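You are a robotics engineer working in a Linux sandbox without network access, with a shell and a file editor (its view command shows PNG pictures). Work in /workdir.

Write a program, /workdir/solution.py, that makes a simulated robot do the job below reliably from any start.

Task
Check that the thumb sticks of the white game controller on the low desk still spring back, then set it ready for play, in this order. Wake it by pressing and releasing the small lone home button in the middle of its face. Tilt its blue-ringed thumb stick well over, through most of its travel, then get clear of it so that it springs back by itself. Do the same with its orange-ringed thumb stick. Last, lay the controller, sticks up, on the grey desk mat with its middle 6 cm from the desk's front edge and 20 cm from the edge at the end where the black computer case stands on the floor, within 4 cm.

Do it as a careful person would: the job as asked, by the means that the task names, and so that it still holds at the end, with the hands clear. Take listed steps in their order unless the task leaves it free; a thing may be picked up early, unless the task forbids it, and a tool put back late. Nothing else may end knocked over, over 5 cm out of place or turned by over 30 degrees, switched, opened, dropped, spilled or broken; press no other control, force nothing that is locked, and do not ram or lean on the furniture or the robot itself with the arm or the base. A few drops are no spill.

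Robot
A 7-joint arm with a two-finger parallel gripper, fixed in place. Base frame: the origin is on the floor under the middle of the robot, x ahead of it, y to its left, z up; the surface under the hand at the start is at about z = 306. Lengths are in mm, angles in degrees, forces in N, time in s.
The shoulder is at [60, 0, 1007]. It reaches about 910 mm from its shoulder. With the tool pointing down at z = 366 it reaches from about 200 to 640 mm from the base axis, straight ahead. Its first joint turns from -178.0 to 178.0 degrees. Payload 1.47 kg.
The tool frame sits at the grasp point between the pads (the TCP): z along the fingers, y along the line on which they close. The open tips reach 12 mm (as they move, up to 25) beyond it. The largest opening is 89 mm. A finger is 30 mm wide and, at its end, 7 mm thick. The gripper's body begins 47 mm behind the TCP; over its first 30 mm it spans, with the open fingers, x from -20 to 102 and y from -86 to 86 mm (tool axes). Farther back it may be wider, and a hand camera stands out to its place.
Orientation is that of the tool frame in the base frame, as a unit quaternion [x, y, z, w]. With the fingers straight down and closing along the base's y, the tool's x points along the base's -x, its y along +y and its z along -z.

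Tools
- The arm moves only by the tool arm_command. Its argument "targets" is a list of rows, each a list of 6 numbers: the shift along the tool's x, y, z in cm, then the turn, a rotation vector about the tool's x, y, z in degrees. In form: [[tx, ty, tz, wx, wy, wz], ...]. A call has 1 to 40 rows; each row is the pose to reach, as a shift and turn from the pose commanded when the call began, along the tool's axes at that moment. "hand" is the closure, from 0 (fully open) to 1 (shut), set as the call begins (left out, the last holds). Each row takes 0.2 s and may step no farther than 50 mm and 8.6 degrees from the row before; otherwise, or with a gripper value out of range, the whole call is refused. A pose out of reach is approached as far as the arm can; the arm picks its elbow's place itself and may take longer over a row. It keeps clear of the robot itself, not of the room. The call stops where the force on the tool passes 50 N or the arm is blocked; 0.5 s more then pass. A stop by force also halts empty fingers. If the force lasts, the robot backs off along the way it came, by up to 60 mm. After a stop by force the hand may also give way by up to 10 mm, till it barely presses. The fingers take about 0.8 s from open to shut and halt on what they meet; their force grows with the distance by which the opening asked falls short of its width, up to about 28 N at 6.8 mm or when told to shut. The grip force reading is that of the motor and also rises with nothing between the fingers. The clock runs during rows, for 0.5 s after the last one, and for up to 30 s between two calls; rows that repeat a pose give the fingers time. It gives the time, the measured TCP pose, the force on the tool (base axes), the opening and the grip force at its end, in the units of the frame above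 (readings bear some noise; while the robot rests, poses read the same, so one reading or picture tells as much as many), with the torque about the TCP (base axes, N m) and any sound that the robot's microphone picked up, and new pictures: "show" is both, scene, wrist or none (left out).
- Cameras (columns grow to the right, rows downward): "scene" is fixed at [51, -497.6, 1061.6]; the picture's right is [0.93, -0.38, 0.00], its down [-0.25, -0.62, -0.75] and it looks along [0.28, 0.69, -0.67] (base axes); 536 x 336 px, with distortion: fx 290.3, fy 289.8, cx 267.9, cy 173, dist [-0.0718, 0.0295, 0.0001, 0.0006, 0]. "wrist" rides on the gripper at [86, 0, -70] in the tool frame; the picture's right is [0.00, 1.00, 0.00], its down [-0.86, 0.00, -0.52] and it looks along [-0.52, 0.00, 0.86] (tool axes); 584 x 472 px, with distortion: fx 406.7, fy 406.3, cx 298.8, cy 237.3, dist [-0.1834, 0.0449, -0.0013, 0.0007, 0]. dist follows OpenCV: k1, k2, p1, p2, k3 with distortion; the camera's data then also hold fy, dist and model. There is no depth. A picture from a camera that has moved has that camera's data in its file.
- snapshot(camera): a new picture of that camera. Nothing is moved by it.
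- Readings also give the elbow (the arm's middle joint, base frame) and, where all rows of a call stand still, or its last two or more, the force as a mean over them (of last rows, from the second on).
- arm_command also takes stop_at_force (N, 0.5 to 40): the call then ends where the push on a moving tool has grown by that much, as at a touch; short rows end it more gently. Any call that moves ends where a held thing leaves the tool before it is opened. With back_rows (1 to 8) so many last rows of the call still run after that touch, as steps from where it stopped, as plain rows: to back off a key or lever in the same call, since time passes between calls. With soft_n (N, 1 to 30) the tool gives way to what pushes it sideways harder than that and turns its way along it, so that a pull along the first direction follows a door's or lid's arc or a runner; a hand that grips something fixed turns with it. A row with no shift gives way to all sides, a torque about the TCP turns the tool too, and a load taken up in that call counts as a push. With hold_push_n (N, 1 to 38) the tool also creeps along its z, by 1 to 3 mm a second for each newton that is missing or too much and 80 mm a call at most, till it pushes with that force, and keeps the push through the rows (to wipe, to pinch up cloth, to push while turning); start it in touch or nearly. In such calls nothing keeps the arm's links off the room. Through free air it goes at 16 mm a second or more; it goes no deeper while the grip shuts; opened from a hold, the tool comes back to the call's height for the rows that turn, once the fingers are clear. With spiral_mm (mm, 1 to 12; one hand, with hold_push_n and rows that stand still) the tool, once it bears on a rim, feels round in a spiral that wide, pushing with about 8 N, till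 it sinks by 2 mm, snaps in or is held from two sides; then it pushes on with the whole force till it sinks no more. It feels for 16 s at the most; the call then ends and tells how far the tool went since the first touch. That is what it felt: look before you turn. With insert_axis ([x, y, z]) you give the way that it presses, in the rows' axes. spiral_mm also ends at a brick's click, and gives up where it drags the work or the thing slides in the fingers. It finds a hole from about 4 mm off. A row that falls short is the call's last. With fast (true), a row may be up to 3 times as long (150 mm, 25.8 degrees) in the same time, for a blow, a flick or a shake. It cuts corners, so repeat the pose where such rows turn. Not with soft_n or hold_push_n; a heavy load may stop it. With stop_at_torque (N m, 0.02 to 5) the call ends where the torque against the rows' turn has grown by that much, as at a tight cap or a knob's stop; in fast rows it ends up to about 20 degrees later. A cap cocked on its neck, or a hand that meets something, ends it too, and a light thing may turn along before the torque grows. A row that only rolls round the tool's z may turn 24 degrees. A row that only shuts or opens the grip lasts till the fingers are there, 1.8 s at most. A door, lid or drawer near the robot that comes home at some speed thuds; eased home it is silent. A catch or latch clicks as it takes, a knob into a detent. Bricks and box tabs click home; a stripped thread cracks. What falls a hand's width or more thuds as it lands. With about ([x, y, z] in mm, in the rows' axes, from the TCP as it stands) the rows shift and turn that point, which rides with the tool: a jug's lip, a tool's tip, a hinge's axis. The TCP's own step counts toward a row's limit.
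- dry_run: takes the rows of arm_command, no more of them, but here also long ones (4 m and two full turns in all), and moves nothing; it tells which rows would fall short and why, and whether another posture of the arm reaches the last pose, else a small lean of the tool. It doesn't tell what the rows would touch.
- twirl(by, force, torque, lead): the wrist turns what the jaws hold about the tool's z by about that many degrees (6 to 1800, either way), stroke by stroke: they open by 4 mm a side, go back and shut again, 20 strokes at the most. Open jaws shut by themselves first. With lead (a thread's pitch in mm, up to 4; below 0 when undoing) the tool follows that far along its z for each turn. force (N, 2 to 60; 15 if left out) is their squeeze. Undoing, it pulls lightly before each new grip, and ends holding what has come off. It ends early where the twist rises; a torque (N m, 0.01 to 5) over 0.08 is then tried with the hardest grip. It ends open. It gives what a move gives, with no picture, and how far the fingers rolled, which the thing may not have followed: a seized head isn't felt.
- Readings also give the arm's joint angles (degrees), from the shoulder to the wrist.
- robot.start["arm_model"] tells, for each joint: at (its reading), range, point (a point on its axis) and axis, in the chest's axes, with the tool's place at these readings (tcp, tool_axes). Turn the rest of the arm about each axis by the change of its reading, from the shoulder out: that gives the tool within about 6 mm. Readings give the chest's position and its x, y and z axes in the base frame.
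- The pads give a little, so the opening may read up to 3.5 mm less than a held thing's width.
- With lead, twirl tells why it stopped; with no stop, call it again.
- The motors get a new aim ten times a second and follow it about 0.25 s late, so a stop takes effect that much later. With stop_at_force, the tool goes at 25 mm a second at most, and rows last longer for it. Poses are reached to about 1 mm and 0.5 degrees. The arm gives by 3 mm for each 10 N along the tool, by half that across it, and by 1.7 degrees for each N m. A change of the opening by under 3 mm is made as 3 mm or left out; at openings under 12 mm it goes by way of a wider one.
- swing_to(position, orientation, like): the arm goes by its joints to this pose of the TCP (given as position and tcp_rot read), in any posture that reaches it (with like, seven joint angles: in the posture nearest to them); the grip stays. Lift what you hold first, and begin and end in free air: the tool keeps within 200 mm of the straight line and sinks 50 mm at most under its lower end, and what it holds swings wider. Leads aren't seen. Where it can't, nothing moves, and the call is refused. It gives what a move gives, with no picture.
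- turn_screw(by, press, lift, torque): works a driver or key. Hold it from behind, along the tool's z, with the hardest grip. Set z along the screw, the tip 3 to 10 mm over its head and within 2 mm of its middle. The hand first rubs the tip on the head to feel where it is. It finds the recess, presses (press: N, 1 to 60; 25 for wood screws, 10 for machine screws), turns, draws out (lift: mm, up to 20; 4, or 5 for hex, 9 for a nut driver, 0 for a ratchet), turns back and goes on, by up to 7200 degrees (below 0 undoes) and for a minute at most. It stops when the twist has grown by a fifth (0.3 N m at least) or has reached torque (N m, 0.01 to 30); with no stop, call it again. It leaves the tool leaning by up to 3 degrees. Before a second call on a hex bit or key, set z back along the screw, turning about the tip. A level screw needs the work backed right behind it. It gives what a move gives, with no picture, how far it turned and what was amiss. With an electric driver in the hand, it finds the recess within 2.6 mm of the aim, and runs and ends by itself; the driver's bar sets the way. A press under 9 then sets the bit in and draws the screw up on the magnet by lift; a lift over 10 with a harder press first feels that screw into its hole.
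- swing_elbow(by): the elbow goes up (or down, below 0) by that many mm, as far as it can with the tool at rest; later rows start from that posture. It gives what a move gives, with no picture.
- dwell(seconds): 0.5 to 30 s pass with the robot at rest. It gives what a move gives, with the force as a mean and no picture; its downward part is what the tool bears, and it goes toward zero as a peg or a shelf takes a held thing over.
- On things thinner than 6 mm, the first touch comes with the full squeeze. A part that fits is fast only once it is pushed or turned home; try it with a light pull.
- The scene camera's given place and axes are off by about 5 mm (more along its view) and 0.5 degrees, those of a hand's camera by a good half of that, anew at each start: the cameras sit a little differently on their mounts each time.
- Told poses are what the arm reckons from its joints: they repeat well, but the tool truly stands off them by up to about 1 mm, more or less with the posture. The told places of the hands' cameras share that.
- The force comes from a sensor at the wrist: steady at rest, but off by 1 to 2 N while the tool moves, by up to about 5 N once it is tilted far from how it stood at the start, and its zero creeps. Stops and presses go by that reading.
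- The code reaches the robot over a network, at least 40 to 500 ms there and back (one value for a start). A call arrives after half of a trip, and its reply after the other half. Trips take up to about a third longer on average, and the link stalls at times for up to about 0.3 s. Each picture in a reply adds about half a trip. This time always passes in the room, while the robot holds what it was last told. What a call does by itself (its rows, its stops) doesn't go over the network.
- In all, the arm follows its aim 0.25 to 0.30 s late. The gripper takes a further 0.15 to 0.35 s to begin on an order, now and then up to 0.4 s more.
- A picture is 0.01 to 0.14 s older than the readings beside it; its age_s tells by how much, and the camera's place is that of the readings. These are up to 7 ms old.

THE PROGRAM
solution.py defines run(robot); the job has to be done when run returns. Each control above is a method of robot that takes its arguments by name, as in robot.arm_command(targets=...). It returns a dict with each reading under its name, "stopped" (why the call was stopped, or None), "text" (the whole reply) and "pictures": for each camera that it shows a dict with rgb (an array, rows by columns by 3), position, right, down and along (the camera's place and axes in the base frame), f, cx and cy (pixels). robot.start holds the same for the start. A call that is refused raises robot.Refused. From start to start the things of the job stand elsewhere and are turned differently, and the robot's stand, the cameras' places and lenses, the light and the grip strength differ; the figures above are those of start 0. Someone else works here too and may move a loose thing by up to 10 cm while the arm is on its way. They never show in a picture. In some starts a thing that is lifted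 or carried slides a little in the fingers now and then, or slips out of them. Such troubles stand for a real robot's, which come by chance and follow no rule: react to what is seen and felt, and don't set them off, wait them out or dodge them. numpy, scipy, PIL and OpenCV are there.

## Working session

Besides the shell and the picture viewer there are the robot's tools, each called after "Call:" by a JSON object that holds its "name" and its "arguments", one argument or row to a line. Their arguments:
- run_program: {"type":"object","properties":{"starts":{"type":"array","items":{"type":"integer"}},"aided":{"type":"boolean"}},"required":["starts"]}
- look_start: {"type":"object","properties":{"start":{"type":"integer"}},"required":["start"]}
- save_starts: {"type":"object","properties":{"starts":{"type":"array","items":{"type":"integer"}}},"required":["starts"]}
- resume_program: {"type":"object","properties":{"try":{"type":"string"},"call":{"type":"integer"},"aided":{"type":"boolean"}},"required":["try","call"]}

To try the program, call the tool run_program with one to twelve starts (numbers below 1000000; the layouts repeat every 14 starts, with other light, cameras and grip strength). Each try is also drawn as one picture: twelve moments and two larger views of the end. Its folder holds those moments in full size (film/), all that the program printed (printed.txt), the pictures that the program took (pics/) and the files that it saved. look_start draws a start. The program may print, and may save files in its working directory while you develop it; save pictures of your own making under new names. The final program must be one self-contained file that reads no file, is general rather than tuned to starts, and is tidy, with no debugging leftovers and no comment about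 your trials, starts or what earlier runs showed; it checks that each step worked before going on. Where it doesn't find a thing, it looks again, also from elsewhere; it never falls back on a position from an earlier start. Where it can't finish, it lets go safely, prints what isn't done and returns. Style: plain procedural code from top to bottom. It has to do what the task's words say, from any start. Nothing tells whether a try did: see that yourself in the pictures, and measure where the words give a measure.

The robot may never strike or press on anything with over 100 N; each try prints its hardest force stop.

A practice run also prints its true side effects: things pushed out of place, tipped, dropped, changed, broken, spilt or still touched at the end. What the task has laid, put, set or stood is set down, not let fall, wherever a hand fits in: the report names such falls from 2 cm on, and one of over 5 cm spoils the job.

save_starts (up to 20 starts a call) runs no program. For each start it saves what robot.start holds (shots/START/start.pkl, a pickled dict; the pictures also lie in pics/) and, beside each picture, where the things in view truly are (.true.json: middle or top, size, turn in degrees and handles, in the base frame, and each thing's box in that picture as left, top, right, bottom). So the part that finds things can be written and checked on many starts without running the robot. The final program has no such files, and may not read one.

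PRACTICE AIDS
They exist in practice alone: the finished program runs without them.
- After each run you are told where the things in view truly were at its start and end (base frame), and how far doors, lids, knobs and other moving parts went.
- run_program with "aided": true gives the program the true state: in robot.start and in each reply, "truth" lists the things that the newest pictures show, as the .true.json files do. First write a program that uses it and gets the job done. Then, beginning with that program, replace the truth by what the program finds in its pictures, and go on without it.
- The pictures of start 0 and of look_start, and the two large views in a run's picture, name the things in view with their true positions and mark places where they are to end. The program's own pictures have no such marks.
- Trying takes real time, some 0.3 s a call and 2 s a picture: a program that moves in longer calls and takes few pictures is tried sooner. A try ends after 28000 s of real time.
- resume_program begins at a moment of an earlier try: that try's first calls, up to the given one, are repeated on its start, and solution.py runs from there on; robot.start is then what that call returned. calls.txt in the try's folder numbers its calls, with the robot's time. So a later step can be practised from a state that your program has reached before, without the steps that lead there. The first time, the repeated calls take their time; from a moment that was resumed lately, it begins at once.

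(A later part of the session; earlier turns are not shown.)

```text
truly, at the start (base frame, mm): controller home button middle [464.0, 217.0, 351.0], slid to -0.0 (shut 0.0, open 2.0); blue thumb stick middle [433.0, 229.0, 360.0], turned to -0.0 degrees (shut 0.0, open 22.0); orange thumb stick middle [473.0, 189.0, 360.0], turned to -0.0 degrees (shut 0.0, open 22.0); game controller middle [445.0, 198.0, 330.0], turned -45.0 degrees; desk mat top [559.0, 85.0, 309.0], turned -45.0 degrees; controller one button middle [487.0, 173.0, 351.0], slid to -0.0 (shut 0.0, open 2.0); controller three button middle [488.0, 185.0, 351.0], slid to -0.0 (shut 0.0, open 2.0); controller two button middle [499.0, 173.0, 351.0], slid to -0.0 (shut 0.0, open 2.0); direction pad middle [426.0, 248.0, 351.0], slid to -0.0 (shut 0.0, open 2.0); controller four button middle [500.0, 185.0, 351.0], slid to -0.0 (shut 0.0, open 2.0); next bumper middle [505.0, 202.0, 346.0], slid to -0.0 (shut 0.0, open 1.0); monitor screen middle [581.0, 354.0, 524.0], turned to -0.0 degrees (shut -4.0, open 15.0); back bumper middle [449.0, 259.0, 346.0], slid to -0.0 (shut 0.0, open 1.0); throttle trigger middle [512.0, 203.0, 337.0], slid to -0.0 (shut 0.0, open 4.0); brake trigger middle [449.0, 265.0, 337.0], slid to -0.0 (shut 0.0, open 4.0); second alt key middle [512.0, 237.0, 332.0], slid to -0.0 (shut 0.0, open 4.0)
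truly, at the end (base frame, mm): controller home button middle [558.0, 126.0, 351.0], slid to -0.0 (shut 0.0, open 2.0); blue thumb stick middle [527.0, 138.0, 360.0], turned to -0.1 degrees (shut 0.0, open 22.0); orange thumb stick middle [567.0, 98.0, 360.0], turned to 0.0 degrees (shut 0.0, open 22.0); game controller middle [539.0, 107.0, 330.0], turned -45.0 degrees; desk mat top [559.0, 85.0, 309.0], turned -45.0 degrees; direction pad middle [520.0, 157.0, 351.0], slid to -0.0 (shut 0.0, open 2.0); back bumper middle [543.0, 167.0, 346.0], slid to -0.0 (shut 0.0, open 1.0); controller three button middle [582.0, 93.0, 351.0], slid to -0.0 (shut 0.0, open 2.0); controller one button middle [582.0, 81.0, 351.0], slid to -0.0 (shut 0.0, open 2.0); controller four button middle [594.0, 94.0, 351.0], slid to -0.0 (shut 0.0, open 2.0); brake trigger middle [544.0, 174.0, 337.0], slid to -0.0 (shut 0.0, open 4.0); controller two button middle [594.0, 82.0, 351.0], slid to -0.0 (shut 0.0, open 2.0); next bumper middle [600.0, 111.0, 346.0], slid to -0.0 (shut 0.0, open 1.0); back arrow key middle [566.0, 182.0, 332.0], slid to -0.0 (shut 0.0, open 4.0); down arrow key middle [579.0, 169.0, 332.0], slid to -0.0 (shut 0.0, open 4.0); forward arrow key middle [592.0, 155.0, 332.0], slid to -0.0 (shut 0.0, open 4.0)
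truly, parts that move: controller home button slides from 0 (shut) to 2 (open) mm: -0 at the start, -0 to 1.5 on the way, -0 at the end; blue thumb stick turns from 0 (shut) to 22 (open) degrees: -0 at the start, -1.4 to 22 on the way, -0.1 at the end; orange thumb stick turns from 0 (shut) to 22 (open) degrees: -0 at the start, -0 to 22 on the way, 0 at the end; controller one button slides from 0 (shut) to 2 (open) mm: -0 at the start, -0 to -0 on the way, -0 at the end; controller three button slides from 0 (shut) to 2 (open) mm: -0 at the start, -0 to -0 on the way, -0 at the end; controller two button slides from 0 (shut) to 2 (open) mm: -0 at the start, -0 to -0 on the way, -0 at the end; direction pad slides from 0 (shut) to 2 (open) mm: -0 at the start, -0 to -0 on the way, -0 at the end; controller four button slides from 0 (shut) to 2 (open) mm: -0 at the start, -0 to -0 on the way, -0 at the end
Done: the controller is awake, both sticks spring back, and it lies at its place.

start 70005: the program ran to its end; ended at 132 s after 62 calls; force stops 0; side effects: none; picture: runs/024_start70005/film.png
truly, at the start (base frame, mm): controller home button middle [499.0, 182.0, 351.0], slid to -0.0 (shut 0.0, open 2.0); blue thumb stick middle [468.0, 194.0, 360.0], turned to -0.0 degrees (shut 0.0, open 22.0); orange thumb stick middle [508.0, 154.0, 360.0], turned to -0.0 degrees (shut 0.0, open 22.0); game controller middle [480.0, 163.0, 330.0], turned -45.0 degrees; desk mat top [594.0, 50.0, 309.0], turned -45.0 degrees; direction pad middle [461.0, 213.0, 351.0], slid to -0.0 (shut 0.0, open 2.0); headset middle [321.0, 396.0, 370.0], turned -45.0 degrees; back bumper middle [484.0, 223.0, 346.0], slid to -0.0 (shut 0.0, open 1.0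); brake trigger middle [485.0, 230.0, 337.0], slid to -0.0 (shut 0.0, open 4.0); alt key middle [451.0, 303.0, 332.0], slid to -0.0 (shut 0.0, open 4.0); menu key middle [435.0, 319.0, 332.0], slid to -0.0 (shut 0.0, open 4.0); control key middle [419.0, 336.0, 332.0], slid to -0.0 (shut 0.0, open 4.0); webcam middle [582.0, 365.0, 695.0], turned -45.0 degrees; controller one button middle [522.0, 137.0, 351.0], slid to -0.0 (shut 0.0, open 2.0); monitor screen middle [616.0, 319.0, 524.0], turned to -0.0 degrees (shut -4.0, open 15.0); space key middle [499.0, 252.0, 332.0], slid to -0.0 (shut 0.0, open 4.0)
truly, at the end (base frame, mm): controller home button middle [593.0, 89.0, 351.0], slid to -0.0 (shut 0.0, open 2.0); blue thumb stick middle [562.0, 101.0, 360.0], turned to -0.1 degrees (shut 0.0, open 22.0); orange thumb stick middle [603.0, 61.0, 360.0], turned to -0.0 degrees (shut 0.0, open 22.0); game controller middle [574.0, 70.0, 330.0], turned -45.0 degrees; desk mat top [594.0, 50.0, 309.0], turned -45.0 degrees; direction pad middle [555.0, 120.0, 351.0], slid to -0.0 (shut 0.0, open 2.0); back bumper middle [578.0, 131.0, 346.0], slid to -0.0 (shut 0.0, open 1.0); controller three button middle [618.0, 57.0, 351.0], slid to -0.0 (shut 0.0, open 2.0); controller one button middle [617.0, 45.0, 351.0], slid to -0.0 (shut 0.0, open 2.0); controller four button middle [630.0, 58.0, 351.0], slid to -0.0 (shut 0.0, open 2.0); brake trigger middle [579.0, 137.0, 337.0], slid to -0.0 (shut 0.0, open 4.0); controller two button middle [629.0, 46.0, 351.0], slid to -0.0 (shut 0.0, open 2.0); next bumper middle [635.0, 75.0, 346.0], slid to -0.0 (shut 0.0, open 1.0); down arrow key middle [614.0, 133.0, 332.0], slid to -0.0 (shut 0.0, open 4.0); back arrow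 key middle [601.0, 147.0, 332.0], slid to -0.0 (shut 0.0, open 4.0); forward arrow key middle [627.0, 120.0, 332.0], slid to -0.0 (shut 0.0, open 4.0)
truly, parts that move: controller home button slides from 0 (shut) to 2 (open) mm: -0 at the start, -0 to 1.5 on the way, -0 at the end; blue thumb stick turns from 0 (shut) to 22 (open) degrees: -0 at the start, -1.1 to 22 on the way, -0.1 at the end; orange thumb stick turns from 0 (shut) to 22 (open) degrees: -0 at the start, -0 to 22 on the way, -0 at the end; direction pad slides from 0 (shut) to 2 (open) mm: -0 at the start, -0 to -0 on the way, -0 at the end; back bumper slides from 0 (shut) to 1 (open) mm: -0 at the start, -0 to -0 on the way, -0 at the end; brake trigger slides from 0 (shut) to 4 (open) mm: -0 at the start, -0 to -0 on the way, -0 at the end; alt key slides from 0 (shut) to 4 (open) mm: -0 at the start, -0 to -0 on the way, -0 at the end; menu key slides from 0 (shut) to 4 (open) mm: -0 at the start, -0 to -0 on the way, -0 at the end
The controller has slid or met something; setting it down for a new grip.
Done: the controller is awake, both sticks spring back, and it lies at its place.

start 70006: the program ran to its end; ended at 134 s after 61 calls; force stops 0; side effects: none; picture: runs/024_start70006/film.png
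truly, at the start (base frame, mm): orange thumb stick middle [473.0, 118.0, 360.0], turned to -0.0 degrees (shut 0.0, open 22.0); game controller middle [445.0, 127.0, 330.0], turned -45.0 degrees; desk mat top [559.0, 14.0, 309.0], turned -45.0 degrees; controller one button middle [487.0, 102.0, 351.0], slid to -0.0 (shut 0.0, open 2.0); controller two button middle [499.0, 102.0, 351.0], slid to -0.0 (shut 0.0, open 2.0); controller three button middle [488.0, 114.0, 351.0], slid to -0.0 (shut 0.0, open 2.0); controller four button middle [500.0, 114.0, 351.0], slid to -0.0 (shut 0.0, open 2.0); decimal key middle [621.0, 54.0, 332.0], slid to -0.0 (shut 0.0, open 4.0); keypad zero key middle [608.0, 68.0, 332.0], slid to -0.0 (shut 0.0, open 4.0); keypad enter key middle [640.0, 47.0, 333.0], slid to -0.0 (shut 0.0, open 4.0); forward arrow key middle [592.0, 84.0, 332.0], slid to -0.0 (shut 0.0, open 4.0); next bumper middle [505.0, 131.0, 346.0], slid to -0.0 (shut 0.0, open 1.0); mouse middle [686.0, -9.0, 329.0], turned -54.0 degrees; forward mouse button middle [674.0, 20.0, 330.0], slid to -0.0 (shut 0.0, open 1.0); down arrow key middle [579.0, 98.0, 332.0], slid to -0.0 (shut 0.0, open 4.0); keypad three key middle [634.0, 67.0, 333.0], slid to -0.0 (shut 0.0, open 4.0)
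truly, at the end (base frame, mm): controller home button middle [560.0, 54.0, 351.0], slid to -0.0 (shut 0.0, open 2.0); blue thumb stick middle [528.0, 66.0, 360.0], turned to -0.1 degrees (shut 0.0, open 22.0); orange thumb stick middle [569.0, 26.0, 360.0], turned to 0.0 degrees (shut 0.0, open 22.0); game controller middle [541.0, 35.0, 330.0], turned -45.0 degrees; desk mat top [559.0, 14.0, 309.0], turned -45.0 degrees; direction pad middle [521.0, 85.0, 351.0], slid to -0.0 (shut 0.0, open 2.0); back bumper middle [544.0, 95.0, 346.0], slid to -0.0 (shut 0.0, open 1.0); controller three button middle [584.0, 22.0, 351.0], slid to -0.0 (shut 0.0, open 2.0); controller one button middle [583.0, 10.0, 351.0], slid to -0.0 (shut 0.0, open 2.0); controller four button middle [596.0, 22.0, 351.0], slid to -0.0 (shut 0.0, open 2.0); brake trigger middle [545.0, 102.0, 337.0], slid to -0.0 (shut 0.0, open 4.0); controller two button middle [595.0, 10.0, 351.0], slid to -0.0 (shut 0.0, open 2.0); next bumper middle [601.0, 39.0, 346.0], slid to -0.0 (shut 0.0, open 1.0); down arrow key middle [579.0, 98.0, 332.0], slid to -0.0 (shut 0.0, open 4.0); back arrow key middle [566.0, 111.0, 332.0], slid to -0.0 (shut 0.0, open 4.0); forward arrow key middle [592.0, 84.0, 332.0], slid to -0.0 (shut 0.0, open 4.0)
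truly, parts that move: orange thumb stick turns from 0 (shut) to 22 (open) degrees: -0 at the start, -0 to 22 on the way, 0 at the end; controller one button slides from 0 (shut) to 2 (open) mm: -0 at the start, -0 to -0 on the way, -0 at the end; controller two button slides from 0 (shut) to 2 (open) mm: -0 at the start, -0 to -0 on the way, -0 at the end; controller three button slides from 0 (shut) to 2 (open) mm: -0 at the start, -0 to -0 on the way, -0 at the end; controller four button slides from 0 (shut) to 2 (open) mm: -0 at the start, -0 to -0 on the way, -0 at the end; decimal key slides from 0 (shut) to 4 (open) mm: -0 at the start, -0 to -0 on the way, -0 at the end; keypad zero key slides from 0 (shut) to 4 (open) mm: -0 at the start, -0 to -0 on the way, -0 at the end; keypad enter key slides from 0 (shut) to 4 (open) mm: -0 at the start, -0 to -0 on the way, -0 at the end
Done: the controller is awake, both sticks spring back, and it lies at its place.

start 70007: the program ran to its end; ended at 143 s after 56 calls; force stops 0; side effects: none; picture: runs/024_start70007/film.png
truly, at the start (base frame, mm): blue thumb stick middle [433.0, 229.0, 360.0], turned to -0.0 degrees (shut 0.0, open 22.0); orange thumb stick middle [473.0, 189.0, 360.0], turned to -0.0 degrees (shut 0.0, open 22.0); game controller middle [445.0, 198.0, 330.0], turned -45.0 degrees; desk mat top [559.0, 85.0, 309.0], turned -45.0 degrees; extension lead plug middle [52.0, 527.0, 760.0], turned 39.0 degrees; lamp plug middle [13.0, 495.0, 500.0], turned 39.0 degrees; headset middle [286.0, 431.0, 370.0], turned -45.0 degrees; lamp cord middle [116.0, 491.0, 359.0]; control key middle [383.0, 371.0, 332.0], slid to -0.0 (shut 0.0, open 4.0); shift key middle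 [403.0, 378.0, 333.0], slid to -0.0 (shut 0.0, open 4.0); caps lock key middle [413.0, 394.0, 334.0], slid to -0.0 (shut 0.0, open 4.0); menu key middle [400.0, 355.0, 332.0], slid to -0.0 (shut 0.0, open 4.0); tab key middle [425.0, 408.0, 335.0], slid to -0.0 (shut 0.0, open 4.0); accent key middle [435.0, 425.0, 336.0], slid to -0.0 (shut 0.0, open 4.0); letter a key middle [431.0, 375.0, 334.0], slid to -0.0 (shut 0.0, open 4.0); alt key middle [416.0, 338.0, 332.0], slid to -0.0 (shut 0.0, open 4.0)
truly, at the end (base frame, mm): controller home button middle [558.0, 126.0, 351.0], slid to -0.0 (shut 0.0, open 2.0); blue thumb stick middle [526.0, 138.0, 360.0], turned to -0.1 degrees (shut 0.0, open 22.0); orange thumb stick middle [567.0, 97.0, 360.0], turned to -0.1 degrees (shut 0.0, open 22.0); game controller middle [538.0, 106.0, 330.0], turned -45.0 degrees; desk mat top [559.0, 85.0, 309.0], turned -45.0 degrees; direction pad middle [519.0, 157.0, 351.0], slid to -0.0 (shut 0.0, open 2.0); back bumper middle [542.0, 167.0, 346.0], slid to -0.0 (shut 0.0, open 1.0); controller three button middle [582.0, 93.0, 351.0], slid to -0.0 (shut 0.0, open 2.0); controller one button middle [581.0, 81.0, 351.0], slid to -0.0 (shut 0.0, open 2.0); controller four button middle [594.0, 94.0, 351.0], slid to -0.0 (shut 0.0, open 2.0); brake trigger middle [543.0, 174.0, 337.0], slid to -0.0 (shut 0.0, open 4.0); controller two button middle [593.0, 82.0, 351.0], slid to -0.0 (shut 0.0, open 2.0); next bumper middle [599.0, 111.0, 346.0], slid to -0.0 (shut 0.0, open 1.0); back arrow key middle [566.0, 182.0, 332.0], slid to -0.0 (shut 0.0, open 4.0); down arrow key middle [579.0, 169.0, 332.0], slid to -0.0 (shut 0.0, open 4.0); forward arrow key middle [592.0, 155.0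, 332.0], slid to -0.0 (shut 0.0, open 4.0)
truly, parts that move: blue thumb stick turns from 0 (shut) to 22 (open) degrees: -0 at the start, -1.4 to 20.8 on the way, -0.1 at the end; orange thumb stick turns from 0 (shut) to 22 (open) degrees: -0 at the start, -1.3 to 22 on the way, -0.1 at the end; control key slides from 0 (shut) to 4 (open) mm: -0 at the start, -0 to -0 on the way, -0 at the end; shift key slides from 0 (shut) to 4 (open) mm: -0 at the start, -0 to -0 on the way, -0 at the end; caps lock key slides from 0 (shut) to 4 (open) mm: -0 at the start, -0 to -0 on the way, -0 at the end; menu key slides from 0 (shut) to 4 (open) mm: -0 at the start, -0 to -0 on the way, -0 at the end; tab key slides from 0 (shut) to 4 (open) mm: -0 at the start, -0 to -0 on the way, -0 at the end; accent key slides from 0 (shut) to 4 (open) mm: -0 at the start, -0 to -0 on the way, -0 at the end
Done: the controller is awake, both sticks spring back, and it lies at its place.

start 70008: the program ran to its end; ended at 118 s after 55 calls; force stops 0; side effects: none; picture: runs/024_start70008/film.png
truly, at the start (base frame, mm): controller home button middle [499.0, 182.0, 351.0], slid to -0.0 (shut 0.0, open 2.0); blue thumb stick middle [468.0, 194.0, 360.0], turned to -0.0 degrees (shut 0.0, open 22.0); orange thumb stick middle [508.0, 154.0, 360.0], turned to -0.0 degrees (shut 0.0, open 22.0); game controller middle [480.0, 163.0, 330.0], turned -45.0 degrees; desk mat top [594.0, 50.0, 309.0], turned -45.0 degrees; headset middle [321.0, 396.0, 370.0], turned -45.0 degrees; headset volume wheel middle [339.0, 303.0, 336.0], turned to 120.0 degrees (shut 0.0, open 240.0); direction pad middle [461.0, 213.0, 351.0], slid to -0.0 (shut 0.0,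 open 2.0); control key middle [419.0, 336.0, 332.0], slid to -0.0 (shut 0.0, open 4.0); menu key middle [435.0, 319.0, 332.0], slid to -0.0 (shut 0.0, open 4.0); alt key middle [451.0, 303.0, 332.0], slid to -0.0 (shut 0.0, open 4.0); shift key middle [439.0, 342.0, 333.0], slid to -0.0 (shut 0.0, open 4.0); back bumper middle [484.0, 223.0, 346.0], slid to -0.0 (shut 0.0, open 1.0); letter z key middle [460.0, 320.0, 333.0], slid to -0.0 (shut 0.0, open 4.0); letter x key middle [472.0, 307.0, 333.0], slid to -0.0 (shut 0.0, open 4.0); brake trigger middle [485.0, 230.0, 337.0], slid to -0.0 (shut 0.0, open 4.0)
truly, at the end (base frame, mm): controller home button middle [593.0, 89.0, 351.0], slid to -0.0 (shut 0.0, open 2.0); blue thumb stick middle [562.0, 100.0, 360.0], turned to -0.2 degrees (shut 0.0, open 22.0); orange thumb stick middle [602.0, 60.0, 360.0], turned to -0.2 degrees (shut 0.0, open 22.0); game controller middle [574.0, 69.0, 330.0], turned -45.0 degrees; desk mat top [594.0, 50.0, 309.0], turned -45.0 degrees; direction pad middle [555.0, 119.0, 351.0], slid to -0.0 (shut 0.0, open 2.0); back bumper middle [578.0, 130.0, 346.0], slid to -0.0 (shut 0.0, open 1.0); controller three button middle [617.0, 56.0, 351.0], slid to -0.0 (shut 0.0, open 2.0); controller one button middle [617.0, 44.0, 351.0], slid to -0.0 (shut 0.0, open 2.0); controller four button middle [629.0, 57.0, 351.0], slid to -0.0 (shut 0.0, open 2.0); brake trigger middle [578.0, 136.0, 337.0], slid to -0.0 (shut 0.0, open 4.0); controller two button middle [629.0, 45.0, 351.0], slid to -0.0 (shut 0.0, open 2.0); next bumper middle [635.0, 74.0, 346.0], slid to -0.0 (shut 0.0, open 1.0); down arrow key middle [614.0, 133.0, 332.0], slid to -0.0 (shut 0.0, open 4.0); back arrow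 key middle [601.0, 147.0, 332.0], slid to -0.0 (shut 0.0, open 4.0); forward arrow key middle [627.0, 120.0, 332.0], slid to -0.0 (shut 0.0, open 4.0)
truly, parts that move: controller home button slides from 0 (shut) to 2 (open) mm: -0 at the start, -0 to 1.5 on the way, -0 at the end; blue thumb stick turns from 0 (shut) to 22 (open) degrees: -0 at the start, -1 to 20 on the way, -0.2 at the end; orange thumb stick turns from 0 (shut) to 22 (open) degrees: -0 at the start, -1.1 to 20.4 on the way, -0.2 at the end; headset volume wheel turns from 0 (shut) to 240 (open) degrees: 120 at the start, 120 to 120 on the way, 120 at the end; direction pad slides from 0 (shut) to 2 (open) mm: -0 at the start, -0 to -0 on the way, -0 at the end; control key slides from 0 (shut) to 4 (open) mm: -0 at the start, -0 to -0 on the way, -0 at the end; menu key slides from 0 (shut) to 4 (open) mm: -0 at the start, -0 to -0 on the way, -0 at the end; alt key slides from 0 (shut) to 4 (open) mm: -0 at the start, -0 to -0 on the way, -0 at the end
Done: the controller is awake, both sticks spring back, and it lies at its place.

start 70009: the program ran to its end; ended at 127 s after 58 calls; force stops 0; side effects: none; picture: runs/024_start70009/film.png
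truly, at the start (base frame, mm): controller home button middle [464.0, 147.0, 351.0], slid to -0.0 (shut 0.0, open 2.0); blue thumb stick middle [433.0, 159.0, 360.0], turned to -0.0 degrees (shut 0.0, open 22.0); orange thumb stick middle [473.0, 118.0, 360.0], turned to -0.0 degrees (shut 0.0, open 22.0); game controller middle [445.0, 127.0, 330.0], turned -45.0 degrees; desk mat top [559.0, 14.0, 309.0], turned -45.0 degrees; controller two button middle [499.0, 103.0, 351.0], slid to -0.0 (shut 0.0, open 2.0); controller one button middle [487.0, 102.0, 351.0], slid to -0.0 (shut 0.0, open 2.0); controller four button middle [500.0, 115.0, 351.0], slid to -0.0 (shut 0.0, open 2.0); controller three button middle [488.0, 114.0, 351.0], slid to -0.0 (shut 0.0, open 2.0); next bumper middle [505.0, 132.0, 346.0], slid to -0.0 (shut 0.0, open 1.0); forward arrow key middle [592.0, 85.0, 332.0], slid to -0.0 (shut 0.0, open 4.0); keypad zero key middle [608.0, 68.0, 332.0], slid to -0.0 (shut 0.0, open 4.0); down arrow key middle [579.0, 98.0, 332.0], slid to -0.0 (shut 0.0, open 4.0); decimal key middle [621.0, 54.0, 332.0], slid to -0.0 (shut 0.0, open 4.0); back arrow key middle [566.0, 111.0, 332.0], slid to -0.0 (shut 0.0, open 4.0); throttle trigger middle [512.0, 132.0, 337.0], slid to -0.0 (shut 0.0, open 4.0)
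truly, at the end (base frame, mm): controller home button middle [559.0, 55.0, 351.0], slid to -0.0 (shut 0.0, open 2.0); blue thumb stick middle [528.0, 66.0, 360.0], turned to -0.2 degrees (shut 0.0, open 22.0); orange thumb stick middle [568.0, 26.0, 360.0], turned to -0.3 degrees (shut 0.0, open 22.0); game controller middle [540.0, 35.0, 330.0], turned -44.0 degrees; desk mat top [559.0, 14.0, 309.0], turned -45.0 degrees; direction pad middle [521.0, 85.0, 351.0], slid to -0.0 (shut 0.0, open 2.0); back bumper middle [544.0, 96.0, 346.0], slid to -0.0 (shut 0.0, open 1.0); controller three button middle [583.0, 22.0, 351.0], slid to -0.0 (shut 0.0, open 2.0); controller one button middle [583.0, 10.0, 351.0], slid to -0.0 (shut 0.0, open 2.0); controller four button middle [595.0, 23.0, 351.0], slid to -0.0 (shut 0.0, open 2.0); brake trigger middle [544.0, 102.0, 337.0], slid to -0.0 (shut 0.0, open 4.0); controller two button middle [595.0, 11.0, 351.0], slid to -0.0 (shut 0.0, open 2.0); next bumper middle [601.0, 40.0, 346.0], slid to -0.0 (shut 0.0, open 1.0); down arrow key middle [579.0, 98.0, 332.0], slid to -0.0 (shut 0.0, open 4.0); back arrow key middle [566.0, 111.0, 332.0], slid to -0.0 (shut 0.0, open 4.0); forward arrow key middle [592.0, 85.0, 332.0], slid to -0.0 (shut 0.0, open 4.0)
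truly, parts that move: controller home button slides from 0 (shut) to 2 (open) mm: -0 at the start, -0 to 1.5 on the way, -0 at the end; blue thumb stick turns from 0 (shut) to 22 (open) degrees: -0 at the start, -1 to 22 on the way, -0.2 at the end; orange thumb stick turns from 0 (shut) to 22 (open) degrees: -0 at the start, -0.9 to 20.3 on the way, -0.3 at the end; controller two button slides from 0 (shut) to 2 (open) mm: -0 at the start, -0 to -0 on the way, -0 at the end; controller one button slides from 0 (shut) to 2 (open) mm: -0 at the start, -0 to -0 on the way, -0 at the end; controller four button slides from 0 (shut) to 2 (open) mm: -0 at the start, -0 to -0 on the way, -0 at the end; controller three button slides from 0 (shut) to 2 (open) mm: -0 at the start, -0 to -0 on the way, -0 at the end; next bumper slides from 0 (shut) to 1 (open) mm: -0 at the start, -0 to -0 on the way, -0 at the end
Done: the controller is awake, both sticks spring back, and it lies at its place.

start 70010: the program ran to its end; ended at 116 s after 56 calls; force stops 0; side effects: none; picture: runs/024_start70010/film.png
truly, at the start (base frame, mm): controller home button middle [464.0, 217.0, 351.0], slid to -0.0 (shut 0.0, open 2.0); blue thumb stick middle [433.0, 229.0, 360.0], turned to -0.0 degrees (shut 0.0, open 22.0); orange thumb stick middle [473.0, 189.0, 360.0], turned to -0.0 degrees (shut 0.0, open 22.0); game controller middle [445.0, 198.0, 330.0], turned -45.0 degrees; desk mat top [559.0, 85.0, 309.0], turned -45.0 degrees; controller one button middle [487.0, 173.0, 351.0], slid to -0.0 (shut 0.0, open 2.0); direction pad middle [426.0, 248.0, 351.0], slid to -0.0 (shut 0.0, open 2.0); controller three button middle [488.0, 185.0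, 351.0], slid to -0.0 (shut 0.0, open 2.0); controller two button middle [499.0, 173.0, 351.0], slid to -0.0 (shut 0.0, open 2.0); controller four button middle [500.0, 185.0, 351.0], slid to -0.0 (shut 0.0, open 2.0); back bumper middle [449.0, 259.0, 346.0], slid to -0.0 (shut 0.0, open 1.0); next bumper middle [505.0, 202.0, 346.0], slid to -0.0 (shut 0.0, open 1.0); monitor screen middle [581.0, 354.0, 524.0], turned to -0.0 degrees (shut -4.0, open 15.0); second alt key middle [512.0, 237.0, 332.0], slid to -0.0 (shut 0.0, open 4.0); space key middle [464.0, 288.0, 332.0], slid to -0.0 (shut 0.0, open 4.0); function key middle [529.0, 221.0, 332.0], slid to -0.0 (shut 0.0, open 4.0)
truly, at the end (base frame, mm): controller home button middle [559.0, 124.0, 351.0], slid to -0.0 (shut 0.0, open 2.0); blue thumb stick middle [528.0, 136.0, 360.0], turned to -0.1 degrees (shut 0.0, open 22.0); orange thumb stick middle [568.0, 96.0, 360.0], turned to -0.1 degrees (shut 0.0, open 22.0); game controller middle [540.0, 105.0, 330.0], turned -45.0 degrees; desk mat top [559.0, 85.0, 309.0], turned -45.0 degrees; direction pad middle [521.0, 155.0, 351.0], slid to -0.0 (shut 0.0, open 2.0); back bumper middle [544.0, 166.0, 346.0], slid to -0.0 (shut 0.0, open 1.0); controller three button middle [583.0, 92.0, 351.0], slid to -0.0 (shut 0.0, open 2.0); controller one button middle [583.0, 80.0, 351.0], slid to -0.0 (shut 0.0, open 2.0); controller four button middle [595.0, 93.0, 351.0], slid to -0.0 (shut 0.0, open 2.0); brake trigger middle [544.0, 172.0, 337.0], slid to -0.0 (shut 0.0, open 4.0); controller two button middle [595.0, 81.0, 351.0], slid to -0.0 (shut 0.0, open 2.0); next bumper middle [601.0, 110.0, 346.0], slid to -0.0 (shut 0.0, open 1.0); down arrow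 key middle [579.0, 169.0, 332.0], slid to -0.0 (shut 0.0, open 4.0); back arrow key middle [566.0, 182.0, 332.0], slid to -0.0 (shut 0.0, open 4.0); forward arrow key middle [592.0, 155.0, 332.0], slid to -0.0 (shut 0.0, open 4.0)
truly, parts that move: controller home button slides from 0 (shut) to 2 (open) mm: -0 at the start, -0 to 1.5 on the way, -0 at the end; blue thumb stick turns from 0 (shut) to 22 (open) degrees: -0 at the start, -1.4 to 22 on the way, -0.1 at the end; orange thumb stick turns from 0 (shut) to 22 (open) degrees: -0 at the start, -1.5 to 22 on the way, -0.1 at the end; controller one button slides from 0 (shut) to 2 (open) mm: -0 at the start, -0 to -0 on the way, -0 at the end; direction pad slides from 0 (shut) to 2 (open) mm: -0 at the start, -0 to -0 on the way, -0 at the end; controller three button slides from 0 (shut) to 2 (open) mm: -0 at the start, -0 to -0 on the way, -0 at the end; controller two button slides from 0 (shut) to 2 (open) mm: -0 at the start, -0 to -0 on the way, -0 at the end; controller four button slides from 0 (shut) to 2 (open) mm: -0 at the start, -0 to -0 on the way, -0 at the end
Done: the controller is awake, both sticks spring back, and it lies at its place.

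start 70011: the program ran to its end; ended at 111 s after 51 calls; force stops 0; side effects: none; picture: runs/024_start70011/film.png
truly, at the start (base frame, mm): controller home button middle [499.0, 182.0, 351.0], slid to -0.0 (shut 0.0, open 2.0); blue thumb stick middle [468.0, 194.0, 360.0], turned to -0.0 degrees (shut 0.0, open 22.0); orange thumb stick middle [508.0, 153.0, 360.0], turned to -0.0 degrees (shut 0.0, open 22.0); game controller middle [480.0, 163.0, 330.0], turned -45.0 degrees; desk mat top [594.0, 49.0, 309.0], turned -45.0 degrees; headset middle [322.0, 396.0, 370.0], turned -45.0 degrees; headset volume wheel middle [339.0, 303.0, 336.0], turned to 120.0 degrees (shut 0.0, open 240.0); control key middle [419.0, 336.0, 332.0], slid to -0.0 (shut 0.0, open 4.0); menu key middle [435.0, 319.0, 332.0], slid to -0.0 (shut 0.0, open 4.0); shift key middle [439.0, 342.0, 333.0], slid to -0.0 (shut 0.0, open 4.0); alt key middle [451.0, 302.0, 332.0], slid to -0.0 (shut 0.0, open 4.0); direction pad middle [461.0, 213.0, 351.0], slid to -0.0 (shut 0.0, open 2.0); letter z key middle [460.0, 320.0, 333.0], slid to -0.0 (shut 0.0, open 4.0); caps lock key middle [449.0, 358.0, 334.0], slid to -0.0 (shut 0.0, open 4.0); letter a key middle [467.0, 340.0, 334.0], slid to -0.0 (shut 0.0, open 4.0); letter x key middle [473.0, 307.0, 333.0], slid to -0.0 (shut 0.0, open 4.0)
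truly, at the end (base frame, mm): controller home button middle [594.0, 89.0, 351.0], slid to -0.0 (shut 0.0, open 2.0); blue thumb stick middle [563.0, 101.0, 360.0], turned to -0.2 degrees (shut 0.0, open 22.0); orange thumb stick middle [604.0, 61.0, 360.0], turned to -0.0 degrees (shut 0.0, open 22.0); game controller middle [575.0, 70.0, 330.0], turned -45.0 degrees; desk mat top [594.0, 50.0, 309.0], turned -45.0 degrees; direction pad middle [556.0, 120.0, 351.0], slid to -0.0 (shut 0.0, open 2.0); back bumper middle [579.0, 130.0, 346.0], slid to -0.0 (shut 0.0, open 1.0); controller three button middle [618.0, 56.0, 351.0], slid to -0.0 (shut 0.0, open 2.0); controller one button middle [618.0, 44.0, 351.0], slid to -0.0 (shut 0.0, open 2.0); controller four button middle [630.0, 57.0, 351.0], slid to -0.0 (shut 0.0, open 2.0); brake trigger middle [580.0, 137.0, 337.0], slid to -0.0 (shut 0.0, open 4.0); controller two button middle [630.0, 45.0, 351.0], slid to -0.0 (shut 0.0, open 2.0); next bumper middle [636.0, 74.0, 346.0], slid to -0.0 (shut 0.0, open 1.0); down arrow key middle [614.0, 133.0, 332.0], slid to -0.0 (shut 0.0, open 4.0); back arrow key middle [601.0, 147.0, 332.0], slid to -0.0 (shut 0.0, open 4.0); forward arrow key middle [627.0, 120.0, 332.0], slid to -0.0 (shut 0.0, open 4.0)
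truly, parts that move: controller home button slides from 0 (shut) to 2 (open) mm: -0 at the start, -0 to -0 on the way, -0 at the end; blue thumb stick turns from 0 (shut) to 22 (open) degrees: -0 at the start, -1.2 to 22 on the way, -0.2 at the end; orange thumb stick turns from 0 (shut) to 22 (open) degrees: -0 at the start, -1.6 to 22 on the way, -0 at the end; headset volume wheel turns from 0 (shut) to 240 (open) degrees: 120 at the start, 120 to 120 on the way, 120 at the end; control key slides from 0 (shut) to 4 (open) mm: -0 at the start, -0 to -0 on the way, -0 at the end; menu key slides from 0 (shut) to 4 (open) mm: -0 at the start, -0 to -0 on the way, -0 at the end; shift key slides from 0 (shut) to 4 (open) mm: -0 at the start, -0 to -0 on the way, -0 at the end; alt key slides from 0 (shut) to 4 (open) mm: -0 at the start, -0 to -0 on the way, -0 at the end
Done: the controller is awake, both sticks spring back, and it lies at its place.

start 70012: the program ran to its end; ended at 129 s after 53 calls; force stops 0; side effects: none; picture: runs/024_start70012/film.png
truly, at the start (base frame, mm): controller home button middle [464.0, 217.0, 351.0], slid to -0.0 (shut 0.0, open 2.0); blue thumb stick middle [433.0, 229.0, 360.0], turned to -0.0 degrees (shut 0.0, open 22.0); orange thumb stick middle [473.0, 189.0, 360.0], turned to -0.0 degrees (shut 0.0, open 22.0); game controller middle [445.0, 198.0, 330.0], turned -45.0 degrees; desk mat top [559.0, 85.0, 309.0], turned -45.0 degrees; monitor screen middle [581.0, 354.0, 524.0], turned to -0.0 degrees (shut -4.0, open 15.0); direction pad middle [426.0, 248.0, 351.0], slid to -0.0 (shut 0.0, open 2.0); alt key middle [416.0, 338.0, 332.0], slid to -0.0 (shut 0.0, open 4.0); menu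 key middle [400.0, 355.0, 332.0], slid to -0.0 (shut 0.0, open 4.0); letter z key middle [424.0, 356.0, 333.0], slid to -0.0 (shut 0.0, open 4.0); letter x key middle [437.0, 342.0, 333.0], slid to -0.0 (shut 0.0, open 4.0); control key middle [383.0, 371.0, 332.0], slid to -0.0 (shut 0.0, open 4.0); shift key middle [403.0, 378.0, 333.0], slid to -0.0 (shut 0.0, open 4.0); back bumper middle [449.0, 259.0, 346.0], slid to -0.0 (shut 0.0, open 1.0); letter a key middle [431.0, 375.0, 334.0], slid to -0.0 (shut 0.0, open 4.0); letter c key middle [450.0, 329.0, 333.0], slid to -0.0 (shut 0.0, open 4.0)
truly, at the end (base frame, mm): controller home button middle [559.0, 126.0, 351.0], slid to -0.0 (shut 0.0, open 2.0); blue thumb stick middle [528.0, 138.0, 360.0], turned to -0.1 degrees (shut 0.0, open 22.0); orange thumb stick middle [568.0, 98.0, 360.0], turned to -0.1 degrees (shut 0.0, open 22.0); game controller middle [540.0, 107.0, 330.0], turned -45.0 degrees; desk mat top [559.0, 85.0, 309.0], turned -45.0 degrees; direction pad middle [521.0, 157.0, 351.0], slid to -0.0 (shut 0.0, open 2.0); back bumper middle [544.0, 168.0, 346.0], slid to -0.0 (shut 0.0, open 1.0); controller three button middle [583.0, 94.0, 351.0], slid to -0.0 (shut 0.0, open 2.0); controller one button middle [582.0, 82.0, 351.0], slid to -0.0 (shut 0.0, open 2.0); controller four button middle [595.0, 94.0, 351.0], slid to -0.0 (shut 0.0, open 2.0); brake trigger middle [544.0, 174.0, 337.0], slid to -0.0 (shut 0.0, open 4.0); controller two button middle [594.0, 82.0, 351.0], slid to -0.0 (shut 0.0, open 2.0); next bumper middle [600.0, 111.0, 346.0], slid to -0.0 (shut 0.0, open 1.0); back arrow key middle [566.0, 182.0, 332.0], slid to -0.0 (shut 0.0, open 4.0); down arrow key middle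 [579.0, 169.0, 332.0], slid to -0.0 (shut 0.0, open 4.0); forward arrow key middle [592.0, 155.0, 332.0], slid to -0.0 (shut 0.0, open 4.0)
truly, parts that move: controller home button slides from 0 (shut) to 2 (open) mm: -0 at the start, -0 to 1.5 on the way, -0 at the end; blue thumb stick turns from 0 (shut) to 22 (open) degrees: -0 at the start, -1.5 to 22 on the way, -0.1 at the end; orange thumb stick turns from 0 (shut) to 22 (open) degrees: -0 at the start, -1.3 to 22 on the way, -0.1 at the end; monitor screen turns from -4 (shut) to 15 (open) degrees: -0 at the start, -0 to -0 on the way, -0 at the end; direction pad slides from 0 (shut) to 2 (open) mm: -0 at the start, -0 to -0 on the way, -0 at the end; alt key slides from 0 (shut) to 4 (open) mm: -0 at the start, -0 to -0 on the way, -0 at the end; menu key slides from 0 (shut) to 4 (open) mm: -0 at the start, -0 to -0 on the way, -0 at the end; letter z key slides from 0 (shut) to 4 (open) mm: -0 at the start, -0 to -0 on the way, -0 at the end
Done: the controller is awake, both sticks spring back, and it lies at its place.
```

```bash
cd /workdir && cmp dev/main.py solution.py && echo same && python3 -m py_compile solution.py && wc -l solution.py && grep -nE "open\(|pickle|imwrite|truth|\.save" solution.py; ls runs | tail -15
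```

```text
same
567 solution.py
023_start5054
023_start5067
023_start8
024_start70001
024_start70002
024_start70003
024_start70004
024_start70005
024_start70006
024_start70007
024_start70008
024_start70009
024_start70010
024_start70011
024_start70012
```

```bash
cd /workdir && for d in runs/024_start70001 runs/024_start70005 runs/023_start5034; do echo "== $d"; ls $d; cat $d/printed.txt | head -40; done
```

```text
== runs/024_start70001
calls.txt
film
film.png
pics
printed.txt
solution.py
The controller has slid or met something; setting it down for a new grip.
Done: the controller is awake, both sticks spring back, and it lies at its place.
== runs/024_start70005
calls.txt
film
film.png
pics
printed.txt
solution.py
The controller has slid or met something; setting it down for a new grip.
Done: the controller is awake, both sticks spring back, and it lies at its place.
== runs/023_start5034
calls.txt
film
film.png
pics
printed.txt
solution.py
The controller has slid or met something; setting it down for a new grip.
Done: the controller is awake, both sticks spring back, and it lies at its place.
```

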